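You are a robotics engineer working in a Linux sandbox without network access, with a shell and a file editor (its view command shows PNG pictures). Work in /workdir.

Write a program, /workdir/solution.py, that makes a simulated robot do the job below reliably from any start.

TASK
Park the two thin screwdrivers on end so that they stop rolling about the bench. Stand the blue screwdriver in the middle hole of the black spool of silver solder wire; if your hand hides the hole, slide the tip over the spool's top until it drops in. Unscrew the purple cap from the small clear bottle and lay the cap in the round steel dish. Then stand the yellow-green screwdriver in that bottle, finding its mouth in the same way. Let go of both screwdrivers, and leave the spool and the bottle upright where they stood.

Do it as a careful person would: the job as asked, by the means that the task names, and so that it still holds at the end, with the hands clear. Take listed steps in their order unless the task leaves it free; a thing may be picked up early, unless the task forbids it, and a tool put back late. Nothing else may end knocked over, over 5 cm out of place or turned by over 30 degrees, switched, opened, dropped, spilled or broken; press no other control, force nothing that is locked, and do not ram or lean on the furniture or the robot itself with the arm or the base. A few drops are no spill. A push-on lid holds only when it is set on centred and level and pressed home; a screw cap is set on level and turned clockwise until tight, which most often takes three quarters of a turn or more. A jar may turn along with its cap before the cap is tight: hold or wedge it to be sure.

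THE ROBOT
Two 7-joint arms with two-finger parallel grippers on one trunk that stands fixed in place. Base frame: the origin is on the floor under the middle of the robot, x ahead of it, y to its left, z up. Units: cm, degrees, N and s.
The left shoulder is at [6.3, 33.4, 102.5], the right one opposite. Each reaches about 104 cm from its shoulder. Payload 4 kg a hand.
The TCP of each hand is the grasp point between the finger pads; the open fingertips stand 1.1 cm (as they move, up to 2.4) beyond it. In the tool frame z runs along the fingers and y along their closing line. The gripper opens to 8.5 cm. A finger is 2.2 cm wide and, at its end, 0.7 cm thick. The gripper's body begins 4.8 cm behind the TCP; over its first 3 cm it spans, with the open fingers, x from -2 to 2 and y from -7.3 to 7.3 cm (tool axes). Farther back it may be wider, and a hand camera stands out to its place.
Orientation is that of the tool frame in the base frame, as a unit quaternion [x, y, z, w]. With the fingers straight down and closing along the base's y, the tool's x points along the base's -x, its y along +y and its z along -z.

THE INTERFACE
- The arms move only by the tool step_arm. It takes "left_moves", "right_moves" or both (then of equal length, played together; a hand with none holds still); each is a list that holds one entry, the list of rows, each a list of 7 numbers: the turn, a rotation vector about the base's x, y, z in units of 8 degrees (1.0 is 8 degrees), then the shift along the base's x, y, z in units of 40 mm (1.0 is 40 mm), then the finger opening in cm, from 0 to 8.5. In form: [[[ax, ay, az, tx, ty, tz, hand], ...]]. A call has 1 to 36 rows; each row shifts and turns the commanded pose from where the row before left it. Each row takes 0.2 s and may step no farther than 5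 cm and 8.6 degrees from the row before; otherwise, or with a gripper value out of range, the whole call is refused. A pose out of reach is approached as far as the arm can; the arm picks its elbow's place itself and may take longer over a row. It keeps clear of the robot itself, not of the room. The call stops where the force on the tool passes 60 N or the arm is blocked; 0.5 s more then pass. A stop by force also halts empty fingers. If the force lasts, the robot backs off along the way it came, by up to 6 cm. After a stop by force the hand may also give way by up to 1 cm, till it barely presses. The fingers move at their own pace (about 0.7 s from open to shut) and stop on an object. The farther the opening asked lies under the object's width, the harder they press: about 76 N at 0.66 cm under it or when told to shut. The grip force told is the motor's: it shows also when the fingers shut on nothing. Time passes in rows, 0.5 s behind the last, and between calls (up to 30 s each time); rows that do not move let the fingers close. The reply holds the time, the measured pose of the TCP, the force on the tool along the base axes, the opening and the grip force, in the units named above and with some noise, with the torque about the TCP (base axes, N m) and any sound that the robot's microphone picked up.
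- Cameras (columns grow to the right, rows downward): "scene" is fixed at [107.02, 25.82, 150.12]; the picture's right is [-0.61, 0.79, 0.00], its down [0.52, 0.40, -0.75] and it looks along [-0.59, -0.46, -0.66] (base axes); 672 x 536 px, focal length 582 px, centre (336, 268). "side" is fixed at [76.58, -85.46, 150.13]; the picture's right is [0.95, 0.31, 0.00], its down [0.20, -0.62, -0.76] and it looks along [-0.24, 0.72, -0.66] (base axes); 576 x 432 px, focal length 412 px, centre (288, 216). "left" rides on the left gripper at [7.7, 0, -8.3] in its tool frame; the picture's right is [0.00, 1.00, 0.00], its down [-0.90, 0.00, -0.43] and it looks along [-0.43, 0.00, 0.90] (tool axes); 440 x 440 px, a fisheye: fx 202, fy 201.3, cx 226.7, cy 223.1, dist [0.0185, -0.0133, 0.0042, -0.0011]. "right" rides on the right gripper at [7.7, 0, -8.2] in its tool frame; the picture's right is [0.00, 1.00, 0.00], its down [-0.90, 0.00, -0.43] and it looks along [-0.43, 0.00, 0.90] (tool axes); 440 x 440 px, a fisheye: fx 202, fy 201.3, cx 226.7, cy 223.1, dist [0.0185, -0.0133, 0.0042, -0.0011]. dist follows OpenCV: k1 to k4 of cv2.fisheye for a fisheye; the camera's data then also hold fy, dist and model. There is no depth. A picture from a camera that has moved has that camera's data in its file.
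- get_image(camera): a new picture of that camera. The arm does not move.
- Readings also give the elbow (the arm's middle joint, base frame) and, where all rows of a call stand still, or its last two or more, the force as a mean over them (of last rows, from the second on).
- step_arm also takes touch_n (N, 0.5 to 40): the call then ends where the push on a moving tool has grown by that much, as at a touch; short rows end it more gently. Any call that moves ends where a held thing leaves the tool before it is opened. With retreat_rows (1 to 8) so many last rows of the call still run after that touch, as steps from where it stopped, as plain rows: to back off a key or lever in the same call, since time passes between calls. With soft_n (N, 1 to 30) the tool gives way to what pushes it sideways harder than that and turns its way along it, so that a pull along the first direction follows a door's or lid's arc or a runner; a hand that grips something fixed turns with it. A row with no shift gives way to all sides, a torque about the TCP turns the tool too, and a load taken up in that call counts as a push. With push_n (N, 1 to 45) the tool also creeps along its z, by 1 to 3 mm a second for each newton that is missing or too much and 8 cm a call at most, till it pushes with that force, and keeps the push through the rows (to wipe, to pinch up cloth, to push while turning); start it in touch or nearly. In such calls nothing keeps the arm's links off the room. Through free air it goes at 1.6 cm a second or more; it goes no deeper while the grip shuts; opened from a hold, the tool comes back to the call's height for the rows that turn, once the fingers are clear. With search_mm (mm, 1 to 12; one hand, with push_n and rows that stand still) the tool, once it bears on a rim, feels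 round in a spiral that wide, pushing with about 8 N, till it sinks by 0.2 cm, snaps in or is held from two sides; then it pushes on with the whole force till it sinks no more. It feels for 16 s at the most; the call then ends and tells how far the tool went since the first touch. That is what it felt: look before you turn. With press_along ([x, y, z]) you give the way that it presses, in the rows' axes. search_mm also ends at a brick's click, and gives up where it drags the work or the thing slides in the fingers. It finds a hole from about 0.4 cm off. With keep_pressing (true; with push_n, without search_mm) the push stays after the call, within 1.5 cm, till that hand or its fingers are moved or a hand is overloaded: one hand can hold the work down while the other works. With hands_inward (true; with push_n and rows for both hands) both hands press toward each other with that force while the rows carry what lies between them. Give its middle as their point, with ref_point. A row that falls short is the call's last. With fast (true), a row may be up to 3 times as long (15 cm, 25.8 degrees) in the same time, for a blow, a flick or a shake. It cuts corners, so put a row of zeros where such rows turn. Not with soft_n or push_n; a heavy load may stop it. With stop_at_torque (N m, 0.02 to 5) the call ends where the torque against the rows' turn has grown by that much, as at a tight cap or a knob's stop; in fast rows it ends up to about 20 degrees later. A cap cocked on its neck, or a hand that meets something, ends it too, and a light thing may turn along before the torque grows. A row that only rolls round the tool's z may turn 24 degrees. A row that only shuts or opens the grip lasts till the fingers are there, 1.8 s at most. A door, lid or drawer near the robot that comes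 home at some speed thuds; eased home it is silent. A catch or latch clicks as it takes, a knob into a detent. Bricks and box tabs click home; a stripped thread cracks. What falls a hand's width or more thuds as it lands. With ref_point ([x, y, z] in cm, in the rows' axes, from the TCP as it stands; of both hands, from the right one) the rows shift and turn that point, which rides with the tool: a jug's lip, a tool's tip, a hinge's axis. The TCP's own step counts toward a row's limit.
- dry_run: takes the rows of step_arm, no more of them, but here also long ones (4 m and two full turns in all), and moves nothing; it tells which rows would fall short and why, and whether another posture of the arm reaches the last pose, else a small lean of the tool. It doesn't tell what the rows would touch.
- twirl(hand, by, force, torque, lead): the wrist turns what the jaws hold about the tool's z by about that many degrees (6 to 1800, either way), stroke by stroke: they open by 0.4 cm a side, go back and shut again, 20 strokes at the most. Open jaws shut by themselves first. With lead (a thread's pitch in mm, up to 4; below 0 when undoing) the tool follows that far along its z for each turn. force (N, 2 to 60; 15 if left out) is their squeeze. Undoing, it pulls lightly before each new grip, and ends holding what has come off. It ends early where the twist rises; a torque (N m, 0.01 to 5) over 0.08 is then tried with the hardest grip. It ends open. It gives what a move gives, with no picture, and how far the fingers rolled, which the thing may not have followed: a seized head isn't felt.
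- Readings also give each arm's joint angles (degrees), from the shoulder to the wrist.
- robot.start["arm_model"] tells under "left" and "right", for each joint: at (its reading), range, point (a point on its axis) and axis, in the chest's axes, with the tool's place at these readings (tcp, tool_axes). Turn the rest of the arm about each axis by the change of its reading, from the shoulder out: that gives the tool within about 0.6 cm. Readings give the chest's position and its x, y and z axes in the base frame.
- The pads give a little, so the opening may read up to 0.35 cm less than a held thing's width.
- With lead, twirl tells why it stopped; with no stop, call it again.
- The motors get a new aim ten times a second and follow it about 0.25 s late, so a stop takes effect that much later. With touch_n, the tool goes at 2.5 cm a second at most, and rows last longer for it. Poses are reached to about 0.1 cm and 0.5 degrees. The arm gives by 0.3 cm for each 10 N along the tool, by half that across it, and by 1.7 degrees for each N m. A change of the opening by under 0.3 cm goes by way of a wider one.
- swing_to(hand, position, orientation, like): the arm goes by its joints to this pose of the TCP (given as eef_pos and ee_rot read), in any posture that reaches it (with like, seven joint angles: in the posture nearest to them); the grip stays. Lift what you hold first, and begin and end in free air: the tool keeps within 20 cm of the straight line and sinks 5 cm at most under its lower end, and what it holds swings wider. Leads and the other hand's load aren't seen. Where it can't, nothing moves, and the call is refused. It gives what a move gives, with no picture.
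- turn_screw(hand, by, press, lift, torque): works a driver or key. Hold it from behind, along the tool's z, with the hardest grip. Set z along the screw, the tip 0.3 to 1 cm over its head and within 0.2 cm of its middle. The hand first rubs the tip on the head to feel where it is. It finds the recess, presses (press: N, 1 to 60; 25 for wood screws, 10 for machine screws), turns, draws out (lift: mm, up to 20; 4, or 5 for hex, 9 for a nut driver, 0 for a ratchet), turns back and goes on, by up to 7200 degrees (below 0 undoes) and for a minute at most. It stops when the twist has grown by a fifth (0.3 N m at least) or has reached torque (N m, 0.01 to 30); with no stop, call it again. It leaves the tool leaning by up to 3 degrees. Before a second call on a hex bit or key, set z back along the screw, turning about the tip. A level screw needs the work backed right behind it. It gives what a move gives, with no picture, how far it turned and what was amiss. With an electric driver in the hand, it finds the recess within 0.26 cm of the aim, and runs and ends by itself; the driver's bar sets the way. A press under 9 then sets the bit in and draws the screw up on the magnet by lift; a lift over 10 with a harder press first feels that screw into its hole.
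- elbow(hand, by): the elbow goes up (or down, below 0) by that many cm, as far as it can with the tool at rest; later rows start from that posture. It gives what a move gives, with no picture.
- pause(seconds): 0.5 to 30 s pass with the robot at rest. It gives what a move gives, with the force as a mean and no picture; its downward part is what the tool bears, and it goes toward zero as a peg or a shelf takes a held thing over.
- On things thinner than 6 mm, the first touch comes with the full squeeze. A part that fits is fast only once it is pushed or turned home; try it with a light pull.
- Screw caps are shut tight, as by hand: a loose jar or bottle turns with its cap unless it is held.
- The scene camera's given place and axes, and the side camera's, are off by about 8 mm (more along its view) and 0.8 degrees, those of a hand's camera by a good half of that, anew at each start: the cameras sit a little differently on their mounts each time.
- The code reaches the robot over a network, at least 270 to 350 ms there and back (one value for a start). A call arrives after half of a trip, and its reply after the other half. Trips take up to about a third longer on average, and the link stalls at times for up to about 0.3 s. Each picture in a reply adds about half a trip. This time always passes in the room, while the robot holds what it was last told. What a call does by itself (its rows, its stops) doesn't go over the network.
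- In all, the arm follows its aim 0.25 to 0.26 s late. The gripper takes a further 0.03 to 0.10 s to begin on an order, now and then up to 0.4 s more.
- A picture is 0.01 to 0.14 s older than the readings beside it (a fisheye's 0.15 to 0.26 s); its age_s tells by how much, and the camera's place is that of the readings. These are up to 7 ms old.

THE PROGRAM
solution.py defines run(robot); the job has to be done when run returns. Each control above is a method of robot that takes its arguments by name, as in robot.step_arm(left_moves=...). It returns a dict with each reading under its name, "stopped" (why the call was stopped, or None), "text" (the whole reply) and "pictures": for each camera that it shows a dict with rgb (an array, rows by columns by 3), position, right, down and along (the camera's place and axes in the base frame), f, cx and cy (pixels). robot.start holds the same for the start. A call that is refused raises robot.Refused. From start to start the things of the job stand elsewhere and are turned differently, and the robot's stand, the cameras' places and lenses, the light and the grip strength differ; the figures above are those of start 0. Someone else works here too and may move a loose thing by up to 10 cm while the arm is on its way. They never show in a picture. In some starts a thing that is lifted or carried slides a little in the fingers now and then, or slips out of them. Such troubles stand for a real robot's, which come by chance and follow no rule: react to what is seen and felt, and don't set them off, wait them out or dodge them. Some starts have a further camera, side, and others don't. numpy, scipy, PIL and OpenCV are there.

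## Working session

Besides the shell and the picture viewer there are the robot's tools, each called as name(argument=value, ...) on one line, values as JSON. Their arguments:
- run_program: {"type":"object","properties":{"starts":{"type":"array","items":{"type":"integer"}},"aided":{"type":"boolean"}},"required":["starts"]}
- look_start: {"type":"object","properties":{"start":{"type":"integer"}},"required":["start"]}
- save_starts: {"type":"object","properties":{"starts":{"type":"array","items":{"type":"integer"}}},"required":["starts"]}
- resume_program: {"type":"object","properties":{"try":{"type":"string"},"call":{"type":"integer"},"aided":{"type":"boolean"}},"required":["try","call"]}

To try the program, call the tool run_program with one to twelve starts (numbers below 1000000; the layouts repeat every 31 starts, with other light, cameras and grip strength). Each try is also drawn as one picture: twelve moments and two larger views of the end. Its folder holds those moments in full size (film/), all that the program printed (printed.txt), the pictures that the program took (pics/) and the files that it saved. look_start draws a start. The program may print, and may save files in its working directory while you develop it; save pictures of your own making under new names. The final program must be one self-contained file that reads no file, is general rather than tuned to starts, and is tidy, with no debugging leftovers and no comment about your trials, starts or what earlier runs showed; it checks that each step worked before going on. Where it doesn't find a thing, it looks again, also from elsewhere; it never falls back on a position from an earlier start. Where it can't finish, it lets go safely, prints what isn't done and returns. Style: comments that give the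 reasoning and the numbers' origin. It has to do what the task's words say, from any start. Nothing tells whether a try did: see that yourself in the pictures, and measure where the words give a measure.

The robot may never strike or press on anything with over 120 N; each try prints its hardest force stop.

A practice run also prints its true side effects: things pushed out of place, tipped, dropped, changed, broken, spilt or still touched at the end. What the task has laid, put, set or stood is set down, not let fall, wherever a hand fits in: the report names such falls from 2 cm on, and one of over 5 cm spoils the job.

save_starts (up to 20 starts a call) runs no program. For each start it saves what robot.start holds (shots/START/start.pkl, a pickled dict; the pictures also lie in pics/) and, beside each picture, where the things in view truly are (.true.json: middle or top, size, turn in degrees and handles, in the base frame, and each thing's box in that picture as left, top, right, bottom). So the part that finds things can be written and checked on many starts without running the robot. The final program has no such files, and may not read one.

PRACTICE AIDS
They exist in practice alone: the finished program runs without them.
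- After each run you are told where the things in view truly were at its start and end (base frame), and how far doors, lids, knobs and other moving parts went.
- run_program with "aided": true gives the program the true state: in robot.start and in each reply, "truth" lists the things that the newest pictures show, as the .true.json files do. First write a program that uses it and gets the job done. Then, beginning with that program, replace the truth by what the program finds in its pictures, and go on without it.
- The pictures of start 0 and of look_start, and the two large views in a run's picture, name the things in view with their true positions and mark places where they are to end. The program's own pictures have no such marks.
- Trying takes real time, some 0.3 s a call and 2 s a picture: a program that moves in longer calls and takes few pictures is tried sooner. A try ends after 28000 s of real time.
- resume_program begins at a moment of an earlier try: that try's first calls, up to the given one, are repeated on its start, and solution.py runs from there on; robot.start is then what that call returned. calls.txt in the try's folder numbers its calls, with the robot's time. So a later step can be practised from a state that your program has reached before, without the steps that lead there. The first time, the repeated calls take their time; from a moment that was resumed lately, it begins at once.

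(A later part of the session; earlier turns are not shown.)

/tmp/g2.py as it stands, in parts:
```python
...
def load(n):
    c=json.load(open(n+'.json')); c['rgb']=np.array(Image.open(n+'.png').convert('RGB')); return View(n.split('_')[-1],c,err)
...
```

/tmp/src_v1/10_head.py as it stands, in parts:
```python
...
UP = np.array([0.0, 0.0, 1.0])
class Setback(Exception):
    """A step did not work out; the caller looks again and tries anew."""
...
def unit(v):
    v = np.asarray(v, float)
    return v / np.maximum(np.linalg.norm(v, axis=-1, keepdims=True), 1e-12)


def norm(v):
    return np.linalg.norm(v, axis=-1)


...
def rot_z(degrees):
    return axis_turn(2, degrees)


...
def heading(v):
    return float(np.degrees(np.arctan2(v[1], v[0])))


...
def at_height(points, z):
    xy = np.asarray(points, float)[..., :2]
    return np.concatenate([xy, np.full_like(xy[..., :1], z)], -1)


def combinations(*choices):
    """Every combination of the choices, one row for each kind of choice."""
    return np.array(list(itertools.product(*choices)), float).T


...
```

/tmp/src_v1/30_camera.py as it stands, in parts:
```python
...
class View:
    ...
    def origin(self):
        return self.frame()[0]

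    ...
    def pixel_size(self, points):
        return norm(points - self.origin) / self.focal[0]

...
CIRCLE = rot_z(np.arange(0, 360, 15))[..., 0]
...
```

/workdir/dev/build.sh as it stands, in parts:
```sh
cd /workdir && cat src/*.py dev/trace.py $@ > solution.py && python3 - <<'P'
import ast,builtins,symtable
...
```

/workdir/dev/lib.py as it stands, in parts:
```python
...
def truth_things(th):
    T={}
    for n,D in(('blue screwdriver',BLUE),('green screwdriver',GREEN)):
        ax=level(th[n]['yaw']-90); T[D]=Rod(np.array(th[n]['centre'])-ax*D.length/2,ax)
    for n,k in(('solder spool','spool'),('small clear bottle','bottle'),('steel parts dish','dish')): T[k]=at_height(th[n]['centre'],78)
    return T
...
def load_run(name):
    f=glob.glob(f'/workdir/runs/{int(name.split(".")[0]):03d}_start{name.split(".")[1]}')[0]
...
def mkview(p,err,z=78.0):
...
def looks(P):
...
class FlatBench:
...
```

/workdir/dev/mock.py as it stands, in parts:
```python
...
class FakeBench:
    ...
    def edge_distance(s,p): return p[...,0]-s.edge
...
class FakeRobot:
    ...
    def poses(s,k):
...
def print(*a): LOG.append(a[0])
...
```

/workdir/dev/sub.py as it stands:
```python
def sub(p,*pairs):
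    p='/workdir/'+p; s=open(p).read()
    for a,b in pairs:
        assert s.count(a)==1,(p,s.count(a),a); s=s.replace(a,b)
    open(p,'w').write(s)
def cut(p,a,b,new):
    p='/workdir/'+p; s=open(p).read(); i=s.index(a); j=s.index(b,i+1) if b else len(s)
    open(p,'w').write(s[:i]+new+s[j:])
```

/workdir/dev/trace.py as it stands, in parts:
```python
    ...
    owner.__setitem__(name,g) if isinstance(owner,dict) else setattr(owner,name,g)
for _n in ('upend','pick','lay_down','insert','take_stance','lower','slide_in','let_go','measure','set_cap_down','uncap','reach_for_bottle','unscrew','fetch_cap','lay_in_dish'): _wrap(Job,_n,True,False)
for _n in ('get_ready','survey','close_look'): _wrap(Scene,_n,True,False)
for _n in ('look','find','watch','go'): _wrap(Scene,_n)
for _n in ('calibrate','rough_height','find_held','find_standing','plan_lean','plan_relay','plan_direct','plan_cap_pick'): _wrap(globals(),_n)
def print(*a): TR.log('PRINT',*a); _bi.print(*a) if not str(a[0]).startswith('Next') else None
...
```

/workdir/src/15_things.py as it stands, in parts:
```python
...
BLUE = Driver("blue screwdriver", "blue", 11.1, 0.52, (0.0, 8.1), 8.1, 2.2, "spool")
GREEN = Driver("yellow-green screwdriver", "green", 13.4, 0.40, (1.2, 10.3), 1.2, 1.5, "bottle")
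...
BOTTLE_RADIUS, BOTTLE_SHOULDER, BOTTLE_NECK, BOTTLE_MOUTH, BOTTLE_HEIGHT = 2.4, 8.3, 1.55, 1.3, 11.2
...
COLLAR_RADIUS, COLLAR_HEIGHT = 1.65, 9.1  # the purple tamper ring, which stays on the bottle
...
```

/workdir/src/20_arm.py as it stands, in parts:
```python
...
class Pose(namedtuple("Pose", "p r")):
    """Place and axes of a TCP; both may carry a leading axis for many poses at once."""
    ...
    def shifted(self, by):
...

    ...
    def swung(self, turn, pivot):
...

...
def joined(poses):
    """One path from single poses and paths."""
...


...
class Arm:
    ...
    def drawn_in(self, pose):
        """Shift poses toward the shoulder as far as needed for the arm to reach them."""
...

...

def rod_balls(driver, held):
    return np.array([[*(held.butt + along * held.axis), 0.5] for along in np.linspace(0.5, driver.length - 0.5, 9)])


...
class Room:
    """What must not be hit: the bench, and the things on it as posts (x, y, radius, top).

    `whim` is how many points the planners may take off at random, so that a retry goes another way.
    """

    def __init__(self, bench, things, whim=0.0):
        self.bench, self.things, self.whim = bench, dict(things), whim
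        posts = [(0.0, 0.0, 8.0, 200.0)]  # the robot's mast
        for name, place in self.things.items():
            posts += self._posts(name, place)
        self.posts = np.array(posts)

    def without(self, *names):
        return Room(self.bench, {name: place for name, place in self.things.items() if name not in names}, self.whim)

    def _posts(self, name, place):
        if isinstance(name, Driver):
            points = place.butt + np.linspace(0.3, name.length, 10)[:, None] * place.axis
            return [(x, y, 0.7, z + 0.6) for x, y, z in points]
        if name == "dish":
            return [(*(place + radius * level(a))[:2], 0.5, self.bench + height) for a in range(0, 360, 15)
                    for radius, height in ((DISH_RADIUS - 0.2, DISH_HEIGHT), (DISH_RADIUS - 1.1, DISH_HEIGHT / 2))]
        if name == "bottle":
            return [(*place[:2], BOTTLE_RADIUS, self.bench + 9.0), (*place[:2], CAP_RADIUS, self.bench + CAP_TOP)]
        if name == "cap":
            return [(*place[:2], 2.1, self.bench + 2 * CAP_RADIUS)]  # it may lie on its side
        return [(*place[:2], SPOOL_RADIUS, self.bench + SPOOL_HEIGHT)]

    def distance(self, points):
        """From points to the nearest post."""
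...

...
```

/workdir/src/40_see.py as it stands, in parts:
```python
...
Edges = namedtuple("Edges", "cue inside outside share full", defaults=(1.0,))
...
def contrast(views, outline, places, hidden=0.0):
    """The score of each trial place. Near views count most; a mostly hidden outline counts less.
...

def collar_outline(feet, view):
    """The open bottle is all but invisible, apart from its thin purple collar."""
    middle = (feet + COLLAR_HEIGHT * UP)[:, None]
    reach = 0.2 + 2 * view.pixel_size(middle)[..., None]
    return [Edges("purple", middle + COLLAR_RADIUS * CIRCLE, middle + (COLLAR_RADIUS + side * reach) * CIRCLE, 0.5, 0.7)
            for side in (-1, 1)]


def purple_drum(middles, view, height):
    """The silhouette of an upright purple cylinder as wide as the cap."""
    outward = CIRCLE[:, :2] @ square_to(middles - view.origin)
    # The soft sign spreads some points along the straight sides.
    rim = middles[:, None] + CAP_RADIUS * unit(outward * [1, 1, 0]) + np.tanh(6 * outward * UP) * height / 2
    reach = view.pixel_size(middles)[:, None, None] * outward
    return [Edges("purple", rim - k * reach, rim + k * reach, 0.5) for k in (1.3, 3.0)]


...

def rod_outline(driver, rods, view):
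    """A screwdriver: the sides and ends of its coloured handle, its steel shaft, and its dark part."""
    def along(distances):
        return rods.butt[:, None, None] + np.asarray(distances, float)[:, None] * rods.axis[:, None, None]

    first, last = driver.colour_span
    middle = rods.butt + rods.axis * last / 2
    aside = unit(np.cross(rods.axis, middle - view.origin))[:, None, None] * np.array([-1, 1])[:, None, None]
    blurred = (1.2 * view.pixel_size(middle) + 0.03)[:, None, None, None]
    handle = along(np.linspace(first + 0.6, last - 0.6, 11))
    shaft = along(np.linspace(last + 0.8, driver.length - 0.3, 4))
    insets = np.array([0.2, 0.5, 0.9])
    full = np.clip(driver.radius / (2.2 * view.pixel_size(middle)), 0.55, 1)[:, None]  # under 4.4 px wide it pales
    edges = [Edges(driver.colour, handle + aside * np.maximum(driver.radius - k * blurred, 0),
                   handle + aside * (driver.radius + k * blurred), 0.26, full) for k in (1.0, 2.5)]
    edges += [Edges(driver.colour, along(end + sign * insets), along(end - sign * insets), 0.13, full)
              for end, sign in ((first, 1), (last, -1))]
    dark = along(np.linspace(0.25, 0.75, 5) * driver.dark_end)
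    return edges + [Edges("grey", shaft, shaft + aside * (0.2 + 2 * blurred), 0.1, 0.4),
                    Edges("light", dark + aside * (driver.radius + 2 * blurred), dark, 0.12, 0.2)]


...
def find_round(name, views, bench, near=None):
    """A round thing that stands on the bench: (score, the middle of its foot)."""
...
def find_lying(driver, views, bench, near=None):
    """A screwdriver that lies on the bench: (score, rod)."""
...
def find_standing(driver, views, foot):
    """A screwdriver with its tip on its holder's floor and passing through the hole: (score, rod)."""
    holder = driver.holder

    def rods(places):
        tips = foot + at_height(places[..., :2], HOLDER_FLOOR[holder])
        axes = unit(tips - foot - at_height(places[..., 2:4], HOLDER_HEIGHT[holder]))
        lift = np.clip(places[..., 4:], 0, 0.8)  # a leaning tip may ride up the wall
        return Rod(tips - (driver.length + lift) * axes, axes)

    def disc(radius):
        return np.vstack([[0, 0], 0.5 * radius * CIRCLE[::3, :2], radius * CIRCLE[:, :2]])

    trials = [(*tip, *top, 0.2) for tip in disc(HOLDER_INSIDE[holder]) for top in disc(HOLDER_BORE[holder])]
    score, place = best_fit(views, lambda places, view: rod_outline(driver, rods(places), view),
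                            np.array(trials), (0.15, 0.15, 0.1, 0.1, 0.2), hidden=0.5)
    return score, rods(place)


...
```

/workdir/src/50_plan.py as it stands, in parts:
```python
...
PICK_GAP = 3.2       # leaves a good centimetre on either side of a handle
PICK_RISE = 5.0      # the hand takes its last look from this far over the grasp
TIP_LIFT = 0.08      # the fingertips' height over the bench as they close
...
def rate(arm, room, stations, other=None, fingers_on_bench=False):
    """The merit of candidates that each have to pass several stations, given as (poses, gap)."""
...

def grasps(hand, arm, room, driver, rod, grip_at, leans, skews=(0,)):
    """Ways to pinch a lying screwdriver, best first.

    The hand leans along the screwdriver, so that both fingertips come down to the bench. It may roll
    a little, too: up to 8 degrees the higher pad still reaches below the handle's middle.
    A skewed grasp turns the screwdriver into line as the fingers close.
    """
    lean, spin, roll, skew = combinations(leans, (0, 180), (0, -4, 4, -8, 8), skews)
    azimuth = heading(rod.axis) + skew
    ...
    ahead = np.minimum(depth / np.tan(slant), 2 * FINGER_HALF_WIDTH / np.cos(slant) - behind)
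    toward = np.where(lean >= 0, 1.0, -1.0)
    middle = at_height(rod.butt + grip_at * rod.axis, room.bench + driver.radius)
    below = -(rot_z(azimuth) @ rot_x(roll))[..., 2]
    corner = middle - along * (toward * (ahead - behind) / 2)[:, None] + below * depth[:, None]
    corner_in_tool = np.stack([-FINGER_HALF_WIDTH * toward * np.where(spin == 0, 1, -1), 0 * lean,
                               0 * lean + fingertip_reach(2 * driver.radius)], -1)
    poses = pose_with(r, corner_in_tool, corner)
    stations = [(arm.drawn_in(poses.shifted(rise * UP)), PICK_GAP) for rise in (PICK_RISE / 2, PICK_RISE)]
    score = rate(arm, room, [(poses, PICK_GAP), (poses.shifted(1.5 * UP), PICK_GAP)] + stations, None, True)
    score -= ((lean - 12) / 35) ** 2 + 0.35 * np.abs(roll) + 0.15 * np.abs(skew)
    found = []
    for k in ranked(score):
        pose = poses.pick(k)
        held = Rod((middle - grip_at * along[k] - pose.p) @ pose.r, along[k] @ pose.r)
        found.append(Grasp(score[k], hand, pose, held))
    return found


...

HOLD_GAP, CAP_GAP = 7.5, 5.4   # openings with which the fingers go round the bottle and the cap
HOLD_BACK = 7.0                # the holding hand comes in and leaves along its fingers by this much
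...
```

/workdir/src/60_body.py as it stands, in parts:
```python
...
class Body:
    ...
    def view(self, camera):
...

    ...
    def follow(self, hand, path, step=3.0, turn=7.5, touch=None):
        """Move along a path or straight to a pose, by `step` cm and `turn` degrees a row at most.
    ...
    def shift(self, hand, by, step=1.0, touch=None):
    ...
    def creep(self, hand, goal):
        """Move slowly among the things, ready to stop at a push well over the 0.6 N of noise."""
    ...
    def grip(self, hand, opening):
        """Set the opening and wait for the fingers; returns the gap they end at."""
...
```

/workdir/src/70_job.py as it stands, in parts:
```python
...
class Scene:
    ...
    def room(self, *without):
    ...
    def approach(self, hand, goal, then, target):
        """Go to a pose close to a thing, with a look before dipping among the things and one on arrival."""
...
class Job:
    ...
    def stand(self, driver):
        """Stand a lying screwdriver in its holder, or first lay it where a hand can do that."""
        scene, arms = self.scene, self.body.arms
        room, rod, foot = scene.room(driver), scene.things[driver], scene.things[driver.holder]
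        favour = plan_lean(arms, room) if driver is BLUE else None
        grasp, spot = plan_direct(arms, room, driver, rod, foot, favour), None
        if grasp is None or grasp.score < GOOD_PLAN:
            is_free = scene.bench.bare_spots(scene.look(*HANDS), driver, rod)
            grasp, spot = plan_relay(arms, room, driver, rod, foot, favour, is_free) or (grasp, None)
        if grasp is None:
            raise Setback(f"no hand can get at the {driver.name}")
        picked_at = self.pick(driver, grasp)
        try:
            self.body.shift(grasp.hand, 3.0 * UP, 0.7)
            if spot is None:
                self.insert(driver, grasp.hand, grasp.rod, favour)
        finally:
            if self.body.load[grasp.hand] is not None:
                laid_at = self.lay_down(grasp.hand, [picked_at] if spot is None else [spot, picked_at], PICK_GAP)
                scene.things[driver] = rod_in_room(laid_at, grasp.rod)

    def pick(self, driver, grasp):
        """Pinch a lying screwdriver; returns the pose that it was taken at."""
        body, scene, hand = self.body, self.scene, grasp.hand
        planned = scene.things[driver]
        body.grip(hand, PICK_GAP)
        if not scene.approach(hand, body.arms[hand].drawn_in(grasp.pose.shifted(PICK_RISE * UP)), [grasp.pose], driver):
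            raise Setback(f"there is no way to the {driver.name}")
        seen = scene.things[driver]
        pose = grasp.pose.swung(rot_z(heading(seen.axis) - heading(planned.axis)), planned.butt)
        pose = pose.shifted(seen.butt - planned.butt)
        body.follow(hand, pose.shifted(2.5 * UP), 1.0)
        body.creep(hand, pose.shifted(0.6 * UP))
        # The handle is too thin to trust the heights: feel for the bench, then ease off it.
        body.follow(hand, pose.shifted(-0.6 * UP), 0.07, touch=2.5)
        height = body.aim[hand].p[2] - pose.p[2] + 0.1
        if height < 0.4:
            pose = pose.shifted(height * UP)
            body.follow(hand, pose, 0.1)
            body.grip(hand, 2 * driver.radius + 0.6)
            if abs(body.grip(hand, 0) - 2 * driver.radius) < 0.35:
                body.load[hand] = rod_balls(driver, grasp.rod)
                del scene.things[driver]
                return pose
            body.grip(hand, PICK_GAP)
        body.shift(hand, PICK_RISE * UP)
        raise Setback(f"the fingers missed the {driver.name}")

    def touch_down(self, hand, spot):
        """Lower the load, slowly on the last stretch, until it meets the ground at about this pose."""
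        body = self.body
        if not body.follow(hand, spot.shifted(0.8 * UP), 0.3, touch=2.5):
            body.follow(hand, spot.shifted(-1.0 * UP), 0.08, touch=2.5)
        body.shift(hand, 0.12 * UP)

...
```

```bash
cd /workdir && cat dev/crop.py && python3 - <<'P'
exec(open('/workdir/dev/sub.py').read())
cut('src/40_see.py','def collar_outline(','def purple_drum(','''def collar_outline(feet, view):
    """The open bottle is all but invisible, apart from its thin purple collar."""
    ring = (feet + COLLAR_HEIGHT * UP)[:, None] + COLLAR_RADIUS * CIRCLE
    across = unit(np.cross(np.cross(UP, CIRCLE), ring - view.origin))  # square to the ring as it is seen
    reach = (0.4 + 1.5 * view.pixel_size(ring)[..., None]) * across
    return [Edges("purple", ring, ring + side * reach, 0.5, 0.7) for side in (-1, 1)]


''')
P
cat > dev/exp7.py <<'P'
exec(open('/workdir/dev/lib.py').read())
import sys
for name in sys.argv[1:]:
    f,P=load_run(name); err=pickle.load(open(f+'/err.pkl','rb'))
    for g in looks(P):
        T=g[-1]['truth']
        if 'lid' not in T or T['lid']['centre'][2]>81 or g[0]['tag'] not in('measure',): continue
        foot=at_height(T['small clear bottle']['centre'],78)
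        V=[mkview(p,err) for p in g][:3]
        s,p=find_round('open bottle',V,FlatBench(),foot); s2,p2=find_round('open bottle',V[1:],FlatBench(),foot)
        if s<.5 or norm(p-foot)>.25 or norm(p2-foot)>.25: print(name,g[0]['i'],'z%.0f'%g[0]['state'][g[0]['cam']+'_eef_pos'][2],'%.2f %.2f | %.2f %.2f'%(s,norm(p-foot),s2,norm(p2-foot)),[int(100*contrast([v],collar_outline,foot[None])[0]) for v in V],[int(np.degrees(np.arcsin(unit(v.origin-foot-9.1*UP)[2]))) for v in V])
P
python3 dev/exp7.py 18.{62..73} 16.{39..50}
```

```text
# crop.py out cols run:idx:thing:cue ...   (crop round a thing, with a cue map beside it)
exec(open('/workdir/dev/lib.py').read()); import sys
N={'b':'blue screwdriver','g':'green screwdriver','s':'solder spool','o':'small clear bottle','d':'steel parts dish','l':'lid'}; ims=[]; C={}
for a in sys.argv[3:]:
    r,i,t,cue=a.split(':')
    if r not in C: C[r]=load_run(r)
    f,P=C[r]; p=P[int(i)]; v=mkview(p,pickle.load(open(f+'/err.pkl','rb'))); c=np.array(p['truth'][N[t]]['centre'] if t in N else eval(t),float); u=v.project(c); k=int(20/v.pixel_size(c))
    cu=np.stack([v.cues[cue]*255]*3,-1); cu[v.free<norm(c-v.origin)]+=[70,0,0]
    ims.append(np.hstack([cv2.resize(cv2.getRectSubPix(x.astype(np.float32),(k,k),tuple(u)),(300,300),interpolation=cv2.INTER_CUBIC) for x in (v.rgb,cu)]))
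n=int(sys.argv[2])
while len(ims)%n: ims.append(ims[0]*0)
cv2.imwrite(sys.argv[1],np.clip(np.vstack([np.hstack(ims[i:i+n]) for i in range(0,len(ims),n)])[...,::-1],0,255).astype(np.uint8))
18.62 96 z91 0.44 0.39 | 0.76 0.14 [7, 63, 75] [-22, 39, 59]
18.63 84 z91 0.50 0.08 | 0.50 0.08 [6, 42, 56] [54, 31, 59]
18.65 96 z91 0.26 0.27 | 0.47 0.10 [5, 35, 51] [-21, 40, 56]
18.67 128 z91 0.30 0.27 | 0.58 0.08 [5, 54, 57] [-11, 49, 42]
18.69 112 z91 0.34 0.05 | 0.75 0.02 [4, 91, 56] [-9, 52, 38]
18.69 140 z91 0.32 0.29 | 0.70 0.02 [3, 81, 60] [-11, 51, 38]
18.69 156 z91 0.31 0.04 | 0.76 0.01 [0, 92, 60] [-9, 52, 38]
18.69 180 z91 0.31 0.18 | 0.71 0.06 [2, 82, 61] [-10, 51, 38]
18.69 220 z91 0.45 0.29 | 0.72 0.17 [13, 67, 62] [-13, 50, 38]
18.70 111 z91 0.35 0.24 | 0.72 0.09 [6, 77, 48] [-11, 49, 59]
18.72 116 z92 0.42 0.56 | 0.51 0.12 [13, 17, 46] [14, 39, 37]
18.73 112 z91 0.34 0.46 | 0.12 11.56 [5, 31, 38] [-19, 30, 30]
16.39 88 z91 0.32 0.19 | 0.60 0.04 [6, 76, 36] [-10, 51, 37]
16.41 108 z91 0.20 0.58 | 0.45 0.09 [0, 43, 0] [-20, 49, 36]
16.42 100 z91 0.27 0.59 | 0.52 0.11 [2, 39, 43] [-14, 31, 41]
16.43 152 z104 0.89 0.26 | 0.85 0.17 [51, 94, 47] [41, 51, 44]
16.43 156 z91 0.23 0.25 | 0.71 0.19 [-5, 79, 33] [-9, 51, 44]
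16.46 104 z91 0.21 0.07 | 0.60 0.02 [0, 46, 70] [-10, 39, 46]
16.50 120 z91 0.14 0.80 | 0.31 0.04 [-5, 28, 32] [-8, 48, 29]
```

```bash
cd /workdir && python3 - <<'P'
exec(open('/workdir/dev/sub.py').read())
sub('src/40_see.py',('''    return [Edges("purple", ring, ring + side * reach, 0.5, 0.7) for side in (-1, 1)]
''','''    from_above = view.origin[2] > feet[0, 2] + BOTTLE_HEIGHT + 2.0  # or else the bottle's shoulder hides it
    return [Edges("purple", ring, ring + side * reach, 0.5 * from_above, 0.7) for side in (-1, 1)]
'''))
P
python3 dev/exp7.py 18.{62..73} 16.{39..50}
cat > dev/exp8.py <<'P'
# all logged looks, without the side camera: scores and errors of near finds
exec(open('/workdir/dev/lib.py').read())
import sys
R={}
def add(k,s,e,name,i): R.setdefault(k,[]).append((s,e,name,i))
for name in sys.argv[1:]:
    f,P=load_run(name); err=pickle.load(open(f+'/err.pkl','rb'))
    for g in looks(P):
        T=g[-1]['truth']; tag=g[0]['tag']
        if tag in('start','get_ready') or len(T)<6 or len(g)<4: continue
        if any(norm(np.array(T[k]['centre'])-g[0]['truth'].get(k,T[k])['centre'])>.3 for k in T): continue
        V=[mkview(p,err) for p in g if p['cam']!='side']; W=truth_things(T); lid=np.array(T['lid']['centre'])
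        capped=norm(lid-W['bottle']-10.5*UP)<1
        for k,t in(('spool',W['spool']),('dish',W['dish']),('capped bottle' if capped else 'open bottle',W['bottle']))+((('cap',at_height(lid,78)),) if lid[2]<80 and tag=='survey' else ()):
            s,p=find_round(k,V,FlatBench(),t); add((k,tag),s,9 if p is None else norm(p-t),name,g[0]['i'])
        for D,n in((BLUE,'blue screwdriver'),(GREEN,'green screwdriver')):
            c=np.array(T[n]['centre'])
            if c[2]<78.8 and tag in('survey','pick'):
                s,p=find_lying(D,V,FlatBench(),c); add((D.colour,tag),s,9 if p is None else norm((p.butt-W[D].butt)[:2]),name,g[0]['i'])
                if not(D is GREEN and capped): add((D.colour+' notstanding',tag),-find_standing(D,V,W[D.holder])[0],0,name,g[0]['i'])
            elif c[2]>82 and tag=='survey': add((D.colour+' standing',tag),find_standing(D,V,W[D.holder])[0],0,name,g[0]['i'])
pickle.dump(R,open('/tmp/exp8_%s.pkl'%sys.argv[1],'wb'))
P
cat > dev/exp8r.py <<'P'
import glob,pickle,numpy as np
np.set_printoptions(precision=2,suppress=True)
R={}
for f in glob.glob('/tmp/exp8_*.pkl'):
    for k,v in pickle.load(open(f,'rb')).items(): R.setdefault(k,[]).extend(v)
for k in sorted(R):
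    a=np.array([r[:2] for r in R[k]]); print(*k,len(a),'score',np.percentile(a[:,0],[0,5,25,50]),'err',np.percentile(a[:,1],[50,90,100]),*R[k][a[:,0].argmin()][2:],*R[k][a[:,1].argmax()][2:])
P
export OMP_NUM_THREADS=1 OPENBLAS_NUM_THREADS=1; (python3 dev/exp8.py 18.{62..73} & python3 dev/exp8.py 16.{39..50}; wait); python3 dev/exp8r.py
```

```text
18.63 84 z91 0.50 0.08 | 0.50 0.08 [6, 42, 56] [54, 31, 59]
18.65 96 z91 0.47 0.10 | 0.47 0.10 [0, 35, 51] [-21, 40, 56]
18.73 112 z91 0.44 0.03 | 0.12 11.56 [0, 31, 38] [-19, 30, 30]
16.41 108 z91 0.45 0.09 | 0.45 0.09 [0, 43, 0] [-20, 49, 36]
16.43 152 z104 0.89 0.26 | 0.85 0.17 [51, 94, 47] [41, 51, 44]
16.50 120 z91 0.31 0.04 | 0.31 0.04 [0, 28, 32] [-8, 48, 29]
blue pick 66 score [0.55 0.65 0.73 0.76] err [0.2  0.28 0.34] 16.45 22 18.72 22
blue survey 33 score [0.54 0.62 0.72 0.75] err [0.24 0.34 0.35] 18.68 26 18.62 14
blue notstanding pick 66 score [-0.22 -0.16 -0.12 -0.1 ] err [0. 0. 0.] 18.65 30 18.62 18
blue notstanding survey 33 score [-0.13 -0.13 -0.09 -0.08] err [0. 0. 0.] 18.65 14 18.62 14
blue standing survey 99 score [0.47 0.48 0.56 0.62] err [0. 0. 0.] 18.70 57 18.62 38
cap survey 74 score [0.58 0.63 0.74 0.79] err [0.18 0.42 0.48] 18.72 84 16.42 68
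capped bottle close_look 2 score [0.82 0.82 0.82 0.82] err [0.06 0.06 0.06] 18.70 42 18.70 42
capped bottle let_go 24 score [0.   0.41 0.78 0.83] err [0.14 0.32 9.  ] 16.48 34 16.48 34
capped bottle measure 64 score [0.   0.59 0.78 0.86] err [0.16 0.32 9.  ] 16.46 26 16.46 26
capped bottle pick 66 score [0.68 0.74 0.79 0.83] err [0.1  0.16 0.4 ] 18.65 22 18.64 22
capped bottle reach_for_bottle 50 score [0.55 0.62 0.75 0.79] err [0.12 0.2  0.31] 18.73 46 16.44 46
capped bottle survey 58 score [0.71 0.72 0.79 0.83] err [0.07 0.15 0.17] 18.62 38 18.69 14
capped bottle unscrew 24 score [0.58 0.59 0.65 0.69] err [0.14 0.22 0.27] 16.49 72 16.49 72
dish close_look 43 score [0.49 0.54 0.61 0.65] err [0.27 0.38 0.55] 16.42 112 18.73 124
dish lay_in_dish 25 score [0.58 0.59 0.65 0.68] err [0.12 0.18 0.25] 16.47 60 18.72 76
dish let_go 48 score [0.26 0.37 0.46 0.56] err [0.34 0.58 0.74] 18.73 116 16.41 34
dish measure 129 score [0.24 0.39 0.5  0.61] err [0.31 0.55 0.74] 18.73 112 16.41 30
dish pick 166 score [0.13 0.45 0.55 0.65] err [0.28 0.51 4.14] 18.73 80 18.73 80
dish reach_for_bottle 50 score [0.47 0.49 0.56 0.61] err [0.23 0.35 0.55] 18.65 58 18.73 46
dish set_cap_down 25 score [0.63 0.64 0.68 0.74] err [0.09 0.16 0.22] 16.47 64 18.72 80
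dish survey 132 score [0.56 0.57 0.62 0.66] err [0.2  0.37 0.48] 18.64 14 18.64 84
dish unscrew 24 score [0.38 0.41 0.52 0.58] err [0.27 0.41 0.51] 18.67 56 16.48 56
green pick 166 score [0.55 0.64 0.71 0.75] err [ 0.32  9.32 13.76] 16.46 22 18.69 168
green survey 108 score [0.63 0.67 0.73 0.77] err [ 0.31  0.47 13.8 ] 18.67 108 16.47 132
green notstanding pick 100 score [-0.22 -0.16 -0.11 -0.08] err [0. 0. 0.] 18.66 72 18.62 72
green notstanding survey 50 score [-0.1  -0.1  -0.08 -0.07] err [0. 0. 0.] 16.41 80 18.62 68
green standing survey 24 score [0.28 0.32 0.34 0.39] err [0. 0. 0.] 16.46 112 18.62 104
open bottle close_look 41 score [0.57 0.64 0.69 0.73] err [0.09 0.16 0.21] 18.70 123 16.50 136
open bottle lay_in_dish 25 score [0.3  0.37 0.66 0.71] err [0.1  0.19 0.45] 16.47 68 16.43 132
open bottle let_go 24 score [0.44 0.47 0.66 0.73] err [0.1  0.19 0.3 ] 16.50 124 18.72 120
open bottle measure 65 score [0.31 0.47 0.65 0.75] err [0.08 0.14 0.26] 16.50 120 16.43 152
open bottle pick 100 score [0.   0.31 0.6  0.73] err [ 0.1   0.19 13.44] 16.41 76 18.67 84
open bottle set_cap_down 25 score [0.08 0.3  0.55 0.63] err [ 0.11  0.17 12.26] 16.40 64 16.40 64
open bottle survey 74 score [0.4  0.54 0.63 0.7 ] err [0.08 0.14 0.15] 16.50 128 16.43 164
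spool close_look 43 score [0.59 0.64 0.69 0.73] err [0.07 0.11 0.14] 16.39 100 18.67 92
spool lay_in_dish 25 score [0.01 0.56 0.75 0.77] err [ 0.08  0.12 18.26] 18.68 72 18.68 72
spool let_go 48 score [0.16 0.53 0.63 0.74] err [ 0.08  0.18 11.24] 16.47 152 16.47 152
spool measure 129 score [0.02 0.51 0.68 0.74] err [ 0.1   0.17 13.4 ] 16.47 148 16.47 148
spool pick 166 score [0.1  0.63 0.74 0.78] err [ 0.09  0.14 12.06] 18.69 100 18.69 104
spool reach_for_bottle 50 score [0.17 0.39 0.7  0.76] err [ 0.08  0.15 13.41] 16.44 46 16.46 50
spool set_cap_down 25 score [0.06 0.55 0.75 0.77] err [ 0.08  0.11 16.26] 18.68 76 18.68 76
spool survey 132 score [0.61 0.68 0.73 0.75] err [0.07 0.11 0.14] 16.48 96 18.67 136
spool unscrew 24 score [0.05 0.07 0.61 0.78] err [ 0.11  3.92 14.64] 16.47 56 18.66 56
```

```bash
cd /workdir && grep -h "find_standing\|pics" runs/016_start46/trace.txt | tail -8 | cut -c1-150; python3 dev/crop.py /tmp/c.png 3 16.46:113:g:green 16.46:114:g:green 16.46:115:g:green 16.46:116:g:green 16.46:117:g:green 16.50:129:g:green 16.50:130:g:green 16.50:137:g:green 16.50:125:g:green
```

```text
[344]    find_standing (0.41 ([ 55.65 -23.86  92.04] [-0.04  0.01 -1.  ])) 0.4s
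[355]   pics 112 (le ri sc si) survey
[355]    find_standing (0.61 ([56.    5.79 88.3 ] [ 0.42 -0.03 -0.91])) 0.4s
[355]    find_standing (0.33 ([ 55.65 -24.08  91.73] [-0.05  0.04 -1.  ])) 0.4s
[355]    find_standing (0.33 ([ 55.65 -24.08  91.73] [-0.05  0.04 -1.  ])) 0.4s
[355]    find_standing (0.33 ([ 55.65 -24.08  91.73] [-0.05  0.04 -1.  ])) 0.4s
[362]   pics 116 (le ri sc si) close_look
[362]    find_standing (0.42 ([ 55.55 -23.95  91.75] [-0.03  0.02 -1.  ])) 0.4s
```

View /tmp/c.png

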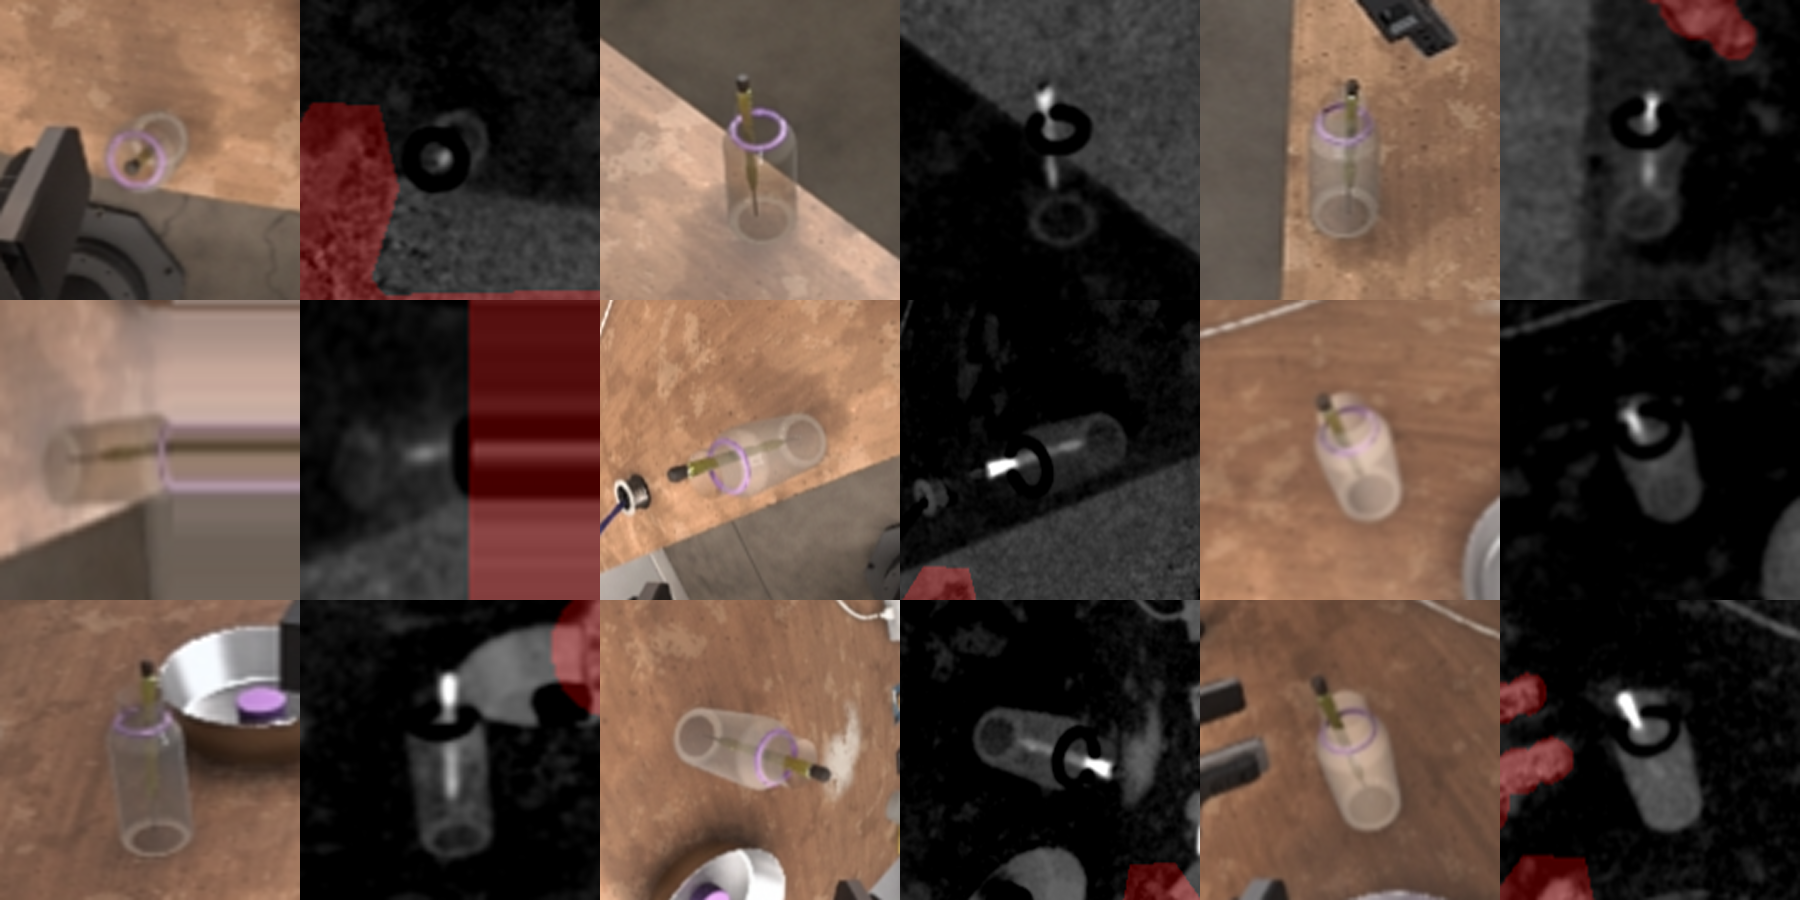

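```bash
cd /workdir && cat > dev/exp9.py <<'P'
exec(open('/workdir/dev/lib.py').read())
import sys
R={}
def add(k,s,e,name,i): R.setdefault(k,[]).append((s,e,name,i))
base=rod_outline
def pale(k): return lambda d,r,v:[e._replace(full=e.full*k) if e.cue=='green' else e for e in base(d,r,v)]
def top(last,keep,k=1): return lambda d,r,v:[e._replace(full=e.full*k) if e.cue=='green' else e for i,e in enumerate(base(d._replace(colour_span=(1.2,last)),r,v)) if i in keep]
VAR={'base':base,'pale.6':pale(.6),'top4':top(4.0,(0,1,2,5)),'top3.4':top(3.4,(0,1,2,5)),'both':lambda d,r,v:base(d,r,v)+top(3.6,(0,1,2,5))(d,r,v)}
for name in sys.argv[1:]:
    f,P=load_run(name); err=pickle.load(open(f+'/err.pkl','rb'))
    for g in looks(P):
        T=g[-1]['truth']; tag=g[0]['tag']
        if tag not in('survey','pick','close_look') or len(T)<6 or len(g)<4: continue
        W=truth_things(T); lid=np.array(T['lid']['centre'])
        if lid[2]>81: continue
        V=[mkview(p,err) for p in g if p['cam']!='side']; z=T['green screwdriver']['centre'][2]
        for k,fn in VAR.items():
            rod_outline=fn; s=find_standing(GREEN,V,W['bottle'])[0]
            add((k,'pos '+tag if z>82 else 'neg'),s if z>82 else -s,0,name,g[0]['i'])
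pickle.dump(R,open('/tmp/exp8_%s.pkl'%sys.argv[1],'wb'))
P
export OMP_NUM_THREADS=1 OPENBLAS_NUM_THREADS=1; time (python3 dev/exp9.py 18.{62..73} & python3 dev/exp9.py 16.{39..50}; wait); python3 dev/exp8r.py | sed 's/err[^]]*]//'
```

```text
base neg 158 score [-0.22 -0.15 -0.1  -0.07]  18.66 72 18.62 68
base pos close_look 33 score [0.38 0.38 0.41 0.44]  18.65 108 18.62 108
base pos survey 24 score [0.28 0.32 0.34 0.39]  16.46 112 18.62 104
both neg 158 score [-0.23 -0.17 -0.09 -0.07]  16.43 148 18.62 68
both pos close_look 33 score [0.48 0.51 0.54 0.59]  18.62 108 18.62 108
both pos survey 24 score [0.34 0.36 0.42 0.5 ]  16.46 112 18.62 104
pale.6 neg 158 score [-0.23 -0.18 -0.12 -0.09]  18.66 72 18.62 68
pale.6 pos close_look 33 score [0.49 0.52 0.55 0.57]  18.65 108 18.62 108
pale.6 pos survey 24 score [0.39 0.45 0.48 0.53]  16.46 112 18.62 104
top3.4 neg 158 score [-0.25 -0.22 -0.11 -0.08]  18.62 76 18.62 68
top3.4 pos close_look 33 score [0.62 0.74 0.77 0.81]  18.70 123 18.62 108
top3.4 pos survey 24 score [0.4  0.44 0.55 0.66]  16.40 112 18.62 104
top4 neg 158 score [-0.29 -0.18 -0.11 -0.08]  16.43 148 18.62 68
top4 pos close_look 33 score [0.63 0.69 0.75 0.8 ]  18.70 123 18.62 108
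top4 pos survey 24 score [0.43 0.45 0.54 0.65]  16.40 112 18.62 104
real	2m55.468s
user	5m41.493s
sys	0m0.902s
```

```bash
cd /workdir && python3 - <<'P'
exec(open('/workdir/dev/sub.py').read())
sub('src/40_see.py',('''def rod_outline(driver, rods, view):
    """A screwdriver: the sides and ends of its coloured handle, its steel shaft, and its dark part."""
''','''def rod_outline(driver, rods, view, colour_left=1.0):
    """A screwdriver: the sides and ends of its coloured handle, its steel shaft, and its dark part."""
'''),
('''    full = np.clip(driver.radius / (2.2 * view.pixel_size(middle)), 0.55, 1)[:, None]  # under 4.4 px wide it pales
''','''    # A handle under 4.4 pixels wide pales.
    full = colour_left * np.clip(driver.radius / (2.2 * view.pixel_size(middle)), 0.55, 1)[:, None]
'''),
('''    holder = driver.holder

    def rods(places):
        tips''','''    holder = driver.holder
    colour_left = 0.6 if holder == "bottle" else 1.0  # most of it is seen through the milky wall

    def rods(places):
        tips'''),
('lambda places, view: rod_outline(driver, rods(places), view),','lambda places, view: rod_outline(driver, rods(places), view, colour_left),'))
P
for d in shots/*; do [ -f $d/pics/000_side.png ] || echo "no side: $d"; done; ls shots | wc -l; for d in runs/*; do [ -f $d/trace.txt ] && grep -q "pics .*sc" $d/trace.txt && ! grep -q "sc si" $d/trace.txt && echo "no side $d"; done; ls runs | wc -l
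```

```text
20
61
```

```bash
cd /workdir && python3 - <<'P'
exec(open('/workdir/dev/sub.py').read())
sub('src/20_arm.py',
('''    `whim` is how many points the planners may take off at random, so that a retry goes another way.
    """

    def __init__(self, bench, things, whim=0.0):''','''    `whim` is how many points the planners may take off at random, so that a retry goes another way.
    `squeeze` makes the posts that much slimmer, which uses up the margins in a tight spot.
    """

    def __init__(self, bench, things, whim=0.0, squeeze=0.0):'''),
('        self.posts = np.array(posts)\n','        self.posts = np.array(posts) - [0, 0, squeeze, 0]\n'),
('''def rod_balls(driver, held):
    return np.array([[*(held.butt + along * held.axis), 0.5] for along in np.linspace(0.5, driver.length - 0.5, 9)])
''','''def rod_points(driver, rod):
    return rod.butt + np.linspace(0.4, driver.length - 0.2, 10)[:, None] * rod.axis


def rod_balls(driver, held):
    return np.column_stack([rod_points(driver, held), np.linspace(0.5, 0.3, 10)])
'''),
('''            points = place.butt + np.linspace(0.3, name.length, 10)[:, None] * place.axis
            return [(x, y, 0.7, z + 0.6) for x, y, z in points]
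''','''            return [(x, y, 0.7, z + 0.6) for x, y, z in rod_points(name, place)]
'''))
sub('src/50_plan.py',
('def grasps(hand, arm, room, driver, rod, grip_at, leans, skews=(0,)):','def grasps(hand, arm, room, driver, rod, grip_at, leans, skews=(0,), gap=PICK_GAP):'),
('''    stations = [(arm.drawn_in(poses.shifted(rise * UP)), PICK_GAP) for rise in (PICK_RISE / 2, PICK_RISE)]
    score = rate(arm, room, [(poses, PICK_GAP), (poses.shifted(1.5 * UP), PICK_GAP)] + stations, None, True)
''','''    stations = [(arm.drawn_in(poses.shifted(rise * UP)), gap) for rise in (PICK_RISE / 2, PICK_RISE)]
    score = rate(arm, room, [(poses, gap), (poses.shifted(1.5 * UP), gap)] + stations, None, True)
'''),
('PICK_RISE = 5.0 ','DRAG_GAP = 1.8       # in a tight spot: 0.4 cm on either side, twice the error of a close look\nPICK_RISE = 5.0 '),
('''HOLD_GAP, CAP_GAP = 7.5''','''def plan_drag(arms, room, bench, driver, rod):
    """For a screwdriver that lies hard against something: a pinch at one of its very ends, and the
    level shift with that end ahead which draws it into the open. None if there is no such way.
    """
    tight = Room(room.bench, room.things, room.whim, squeeze=1.2)
    turn, length = combinations(np.arange(-60, 61, 20), (4, 7, 10))
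    best_score, best = -np.inf, None
    for (hand, arm), (grip_at, ahead) in itertools.product(arms.items(), ((0.2, -1), (driver.length - 0.2, 1))):
        ways = ahead * length[:, None] * (rot_z(turn) @ rod.axis)
        lines = rod_points(driver, rod) + ways[:, None]
        space = np.minimum(room.distance(lines), bench.edge_distance(lines) - 1.0).min(-1)
        gain = np.where(space > 0.5, 2 * np.minimum(space, 4.0) - 0.1 * length, -np.inf)
        for grasp in grasps(hand, arm, tight, driver, rod, grip_at, range(-50, 51, 10), gap=DRAG_GAP)[:5]:
            starts = joined([grasp.pose] * len(ways))
            stations = [(starts.shifted(share * ways), DRAG_GAP) for share in (0.25, 0.5, 0.75, 1.0)]
            score = grasp.score + gain + rate(arm, tight, stations, None, True)
            if score.max() > best_score:
                best_score, best = score.max(), (grasp, ways[score.argmax()])
    return best


HOLD_GAP, CAP_GAP = 7.5'''))
cut('src/70_job.py','        if grasp is None:\n            raise Setback(f"no hand can get at the {driver.name}")','        picked_at = self.pick','''        # Lifting it from under the dish's rim would tip the dish.
        if (grasp is None or room.distance(rod_points(driver, rod)).min() < 0) and self.drag_free(driver):
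            return
        if grasp is None:
            raise Setback(f"no hand can get at the {driver.name}")
''')
cut('src/70_job.py','    def pick(','    def touch_down(','''    def straddle(self, driver, grasp, gap):
        """Bring the open fingers down to the bench on either side of a lying screwdriver."""
        body, scene, hand = self.body, self.scene, grasp.hand
        planned = scene.things[driver]
        body.grip(hand, gap)
        if not scene.approach(hand, body.arms[hand].drawn_in(grasp.pose.shifted(PICK_RISE * UP)), [grasp.pose], driver):
            raise Setback(f"there is no way to the {driver.name}")
        seen = scene.things[driver]
        pose = grasp.pose.swung(rot_z(heading(seen.axis) - heading(planned.axis)), planned.butt)
        pose = pose.shifted(seen.butt - planned.butt)
        body.follow(hand, pose.shifted(2.5 * UP), 1.0, touch=4.0 if gap == DRAG_GAP else None)
        body.creep(hand, pose.shifted(0.6 * UP))
        # The handle is too thin to trust the heights: feel for the bench, then ease off it.
        body.follow(hand, pose.shifted(-0.6 * UP), 0.07, touch=2.5)
        if body.aim[hand].p[2] > pose.p[2] + 0.3:
            body.shift(hand, PICK_RISE * UP)
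            raise Setback(f"the fingers came down on something beside the {driver.name}")
        body.follow(hand, Pose(at_height(pose.p, body.aim[hand].p[2] + 0.1), pose.r), 0.1)
        body.grip(hand, 2 * driver.radius + 0.6)

    def pick(self, driver, grasp):
        """Pinch a lying screwdriver by its handle; returns the pose that it was taken at."""
        body, hand = self.body, grasp.hand
        self.straddle(driver, grasp, PICK_GAP)
        if abs(body.grip(hand, 0) - 2 * driver.radius) > 0.35:
            body.grip(hand, PICK_GAP)
            body.shift(hand, PICK_RISE * UP)
            raise Setback(f"the fingers missed the {driver.name}")
        body.load[hand] = rod_balls(driver, grasp.rod)
        del self.scene.things[driver]
        return body.aim[hand]

    def drag_free(self, driver):
        """Draw a hemmed-in screwdriver over the bench into the open. Tells whether there was a way."""
        body, scene = self.body, self.scene
        plan = plan_drag(body.arms, scene.room(driver), scene.bench, driver, scene.things[driver])
        if plan is None:
            return False
        grasp, way = plan
        self.straddle(driver, grasp, DRAG_GAP)
        try:
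            body.grip(grasp.hand, 0)
            body.shift(grasp.hand, 0.2 * UP)
            body.shift(grasp.hand, way, 0.5, touch=4.0)
            body.shift(grasp.hand, -0.2 * UP)
        finally:
            body.grip(grasp.hand, DRAG_GAP)
            body.shift(grasp.hand, PICK_RISE * UP)
        scene.things[driver] = scene.things[driver]._replace(butt=scene.things[driver].butt + way)
        return True

''')
sub('src/70_job.py',('''        body.follow(hand, pose.shifted(2.5 * UP), 1.0, touch=4.0 if gap == DRAG_GAP else None)
        body.creep(hand, pose.shifted(0.6 * UP))
''','''        body.creep(hand, joined([pose.shifted(2.5 * UP), pose.shifted(0.6 * UP)]))
'''))
sub('dev/trace.py',("('upend','pick',","('upend','drag_free','pick',"),("'plan_relay',","'plan_relay','plan_drag',"))
P
sh dev/build.sh; export OMP_NUM_THREADS=1 OPENBLAS_NUM_THREADS=1; (timeout 550 python3 dev/mock.py 1004,1005,1012,1013,1014,1020,1021,1028,1029,1003,1007 > /tmp/a.txt 2>&1 & timeout 550 python3 dev/mock.py 1031,1036,1037,1039,1044,1045,1052,1053,1060,1061,1006 >/tmp/b.txt 2>&1; wait); cat /tmp/a.txt /tmp/b.txt
```

```text
Traceback (most recent call last):
  File "/workdir/dev/mock.py", line 102, in <module>
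    _p('failed',[i for i in ids if not one(i)])
                                       ~~~^^^
  File "/workdir/dev/mock.py", line 97, in one
    global R,LOG,CHANCE; LOG=[]; CHANCE=np.random.default_rng(0); R=FakeRobot(layout(i)); t=time.process_time(); run(R)
                                                                                                                 ~~~^^^
  File "/workdir/src/70_job.py", line 621, in run
    job.work()
    ~~~~~~~~^^
  File "/workdir/src/70_job.py", line 614, in work
    action()
    ~~~~~~^^
  File "/workdir/src/70_job.py", line 589, in <lambda>
    (GREEN in scene.standing, "stand the yellow-green screwdriver in the bottle", lambda: self.stand(GREEN))]
                                                                                          ~~~~~~~~~~^^^^^^^
  File "/workdir/src/70_job.py", line 240, in stand
    picked_at = self.pick(driver, grasp)
  File "/workdir/src/70_job.py", line 272, in pick
    self.straddle(driver, grasp, PICK_GAP)
    ~~~~~~~~~~~~~^^^^^^^^^^^^^^^^^^^^^^^^^
  File "/workdir/src/70_job.py", line 255, in straddle
    if not scene.approach(hand, body.arms[hand].drawn_in(grasp.pose.shifted(PICK_RISE * UP)), [grasp.pose], driver):
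           ~~~~~~~~~~~~~~^^^^^^^^^^^^^^^^^^^^^^^^^^^^^^^^^^^^^^^^^^^^^^^^^^^^^^^^^^^^^^^^^^^^^^^^^^^^^^^^^^^^^^^^^^
  File "/workdir/src/70_job.py", line 171, in approach
    self.refresh(self.look(*HANDS), None)
    ~~~~~~~~~~~~^^^^^^^^^^^^^^^^^^^^^^^^^
  File "/workdir/src/70_job.py", line 138, in refresh
    if name == target or self.is_credible(name, score, place, views):
                         ~~~~~~~~~~~~~~~~^^^^^^^^^^^^^^^^^^^^^^^^^^^
  File "/workdir/src/70_job.py", line 97, in is_credible
    return sum(contrast([view], collar_outline, place[None])[0] > FOUND / 2 for view in views) >= 2
           ~~~^^^^^^^^^^^^^^^^^^^^^^^^^^^^^^^^^^^^^^^^^^^^^^^^^^^^^^^^^^^^^^^^^^^^^^^^^^^^^^^^
  File "/workdir/src/70_job.py", line 97, in <genexpr>
    return sum(contrast([view], collar_outline, place[None])[0] > FOUND / 2 for view in views) >= 2
               ~~~~~~~~^^^^^^^^^^^^^^^^^^^^^^^^^^^^^^^^^^^^^
  File "/workdir/src/40_see.py", line 22, in contrast
    for edges in outline(places, view):
                 ~~~~~~~^^^^^^^^^^^^^^
  File "/workdir/src/40_see.py", line 76, in collar_outline
    across = unit(np.cross(np.cross(UP, CIRCLE), ring - view.origin))  # square to the ring as it is seen
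                                                        ^^^^^^^^^^^
AttributeError: 'int' object has no attribute 'origin'
Traceback (most recent call last):
  File "/workdir/dev/mock.py", line 102, in <module>
    _p('failed',[i for i in ids if not one(i)])
                                       ~~~^^^
  File "/workdir/dev/mock.py", line 97, in one
    global R,LOG,CHANCE; LOG=[]; CHANCE=np.random.default_rng(0); R=FakeRobot(layout(i)); t=time.process_time(); run(R)
                                                                                                                 ~~~^^^
  File "/workdir/src/70_job.py", line 621, in run
    job.work()
    ~~~~~~~~^^
  File "/workdir/src/70_job.py", line 614, in work
    action()
    ~~~~~~^^
  File "/workdir/src/70_job.py", line 589, in <lambda>
    (GREEN in scene.standing, "stand the yellow-green screwdriver in the bottle", lambda: self.stand(GREEN))]
                                                                                          ~~~~~~~~~~^^^^^^^
  File "/workdir/src/70_job.py", line 240, in stand
    picked_at = self.pick(driver, grasp)
  File "/workdir/src/70_job.py", line 272, in pick
    self.straddle(driver, grasp, PICK_GAP)
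    ~~~~~~~~~~~~~^^^^^^^^^^^^^^^^^^^^^^^^^
  File "/workdir/src/70_job.py", line 255, in straddle
    if not scene.approach(hand, body.arms[hand].drawn_in(grasp.pose.shifted(PICK_RISE * UP)), [grasp.pose], driver):
           ~~~~~~~~~~~~~~^^^^^^^^^^^^^^^^^^^^^^^^^^^^^^^^^^^^^^^^^^^^^^^^^^^^^^^^^^^^^^^^^^^^^^^^^^^^^^^^^^^^^^^^^^
  File "/workdir/src/70_job.py", line 171, in approach
    self.refresh(self.look(*HANDS), None)
    ~~~~~~~~~~~~^^^^^^^^^^^^^^^^^^^^^^^^^
  File "/workdir/src/70_job.py", line 138, in refresh
    if name == target or self.is_credible(name, score, place, views):
                         ~~~~~~~~~~~~~~~~^^^^^^^^^^^^^^^^^^^^^^^^^^^
  File "/workdir/src/70_job.py", line 97, in is_credible
    return sum(contrast([view], collar_outline, place[None])[0] > FOUND / 2 for view in views) >= 2
           ~~~^^^^^^^^^^^^^^^^^^^^^^^^^^^^^^^^^^^^^^^^^^^^^^^^^^^^^^^^^^^^^^^^^^^^^^^^^^^^^^^^
  File "/workdir/src/70_job.py", line 97, in <genexpr>
    return sum(contrast([view], collar_outline, place[None])[0] > FOUND / 2 for view in views) >= 2
               ~~~~~~~~^^^^^^^^^^^^^^^^^^^^^^^^^^^^^^^^^^^^^
  File "/workdir/src/40_see.py", line 22, in contrast
    for edges in outline(places, view):
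                 ~~~~~~~^^^^^^^^^^^^^^
  File "/workdir/src/40_see.py", line 76, in collar_outline
    across = unit(np.cross(np.cross(UP, CIRCLE), ring - view.origin))  # square to the ring as it is seen
                                                        ^^^^^^^^^^^
AttributeError: 'int' object has no attribute 'origin'
```

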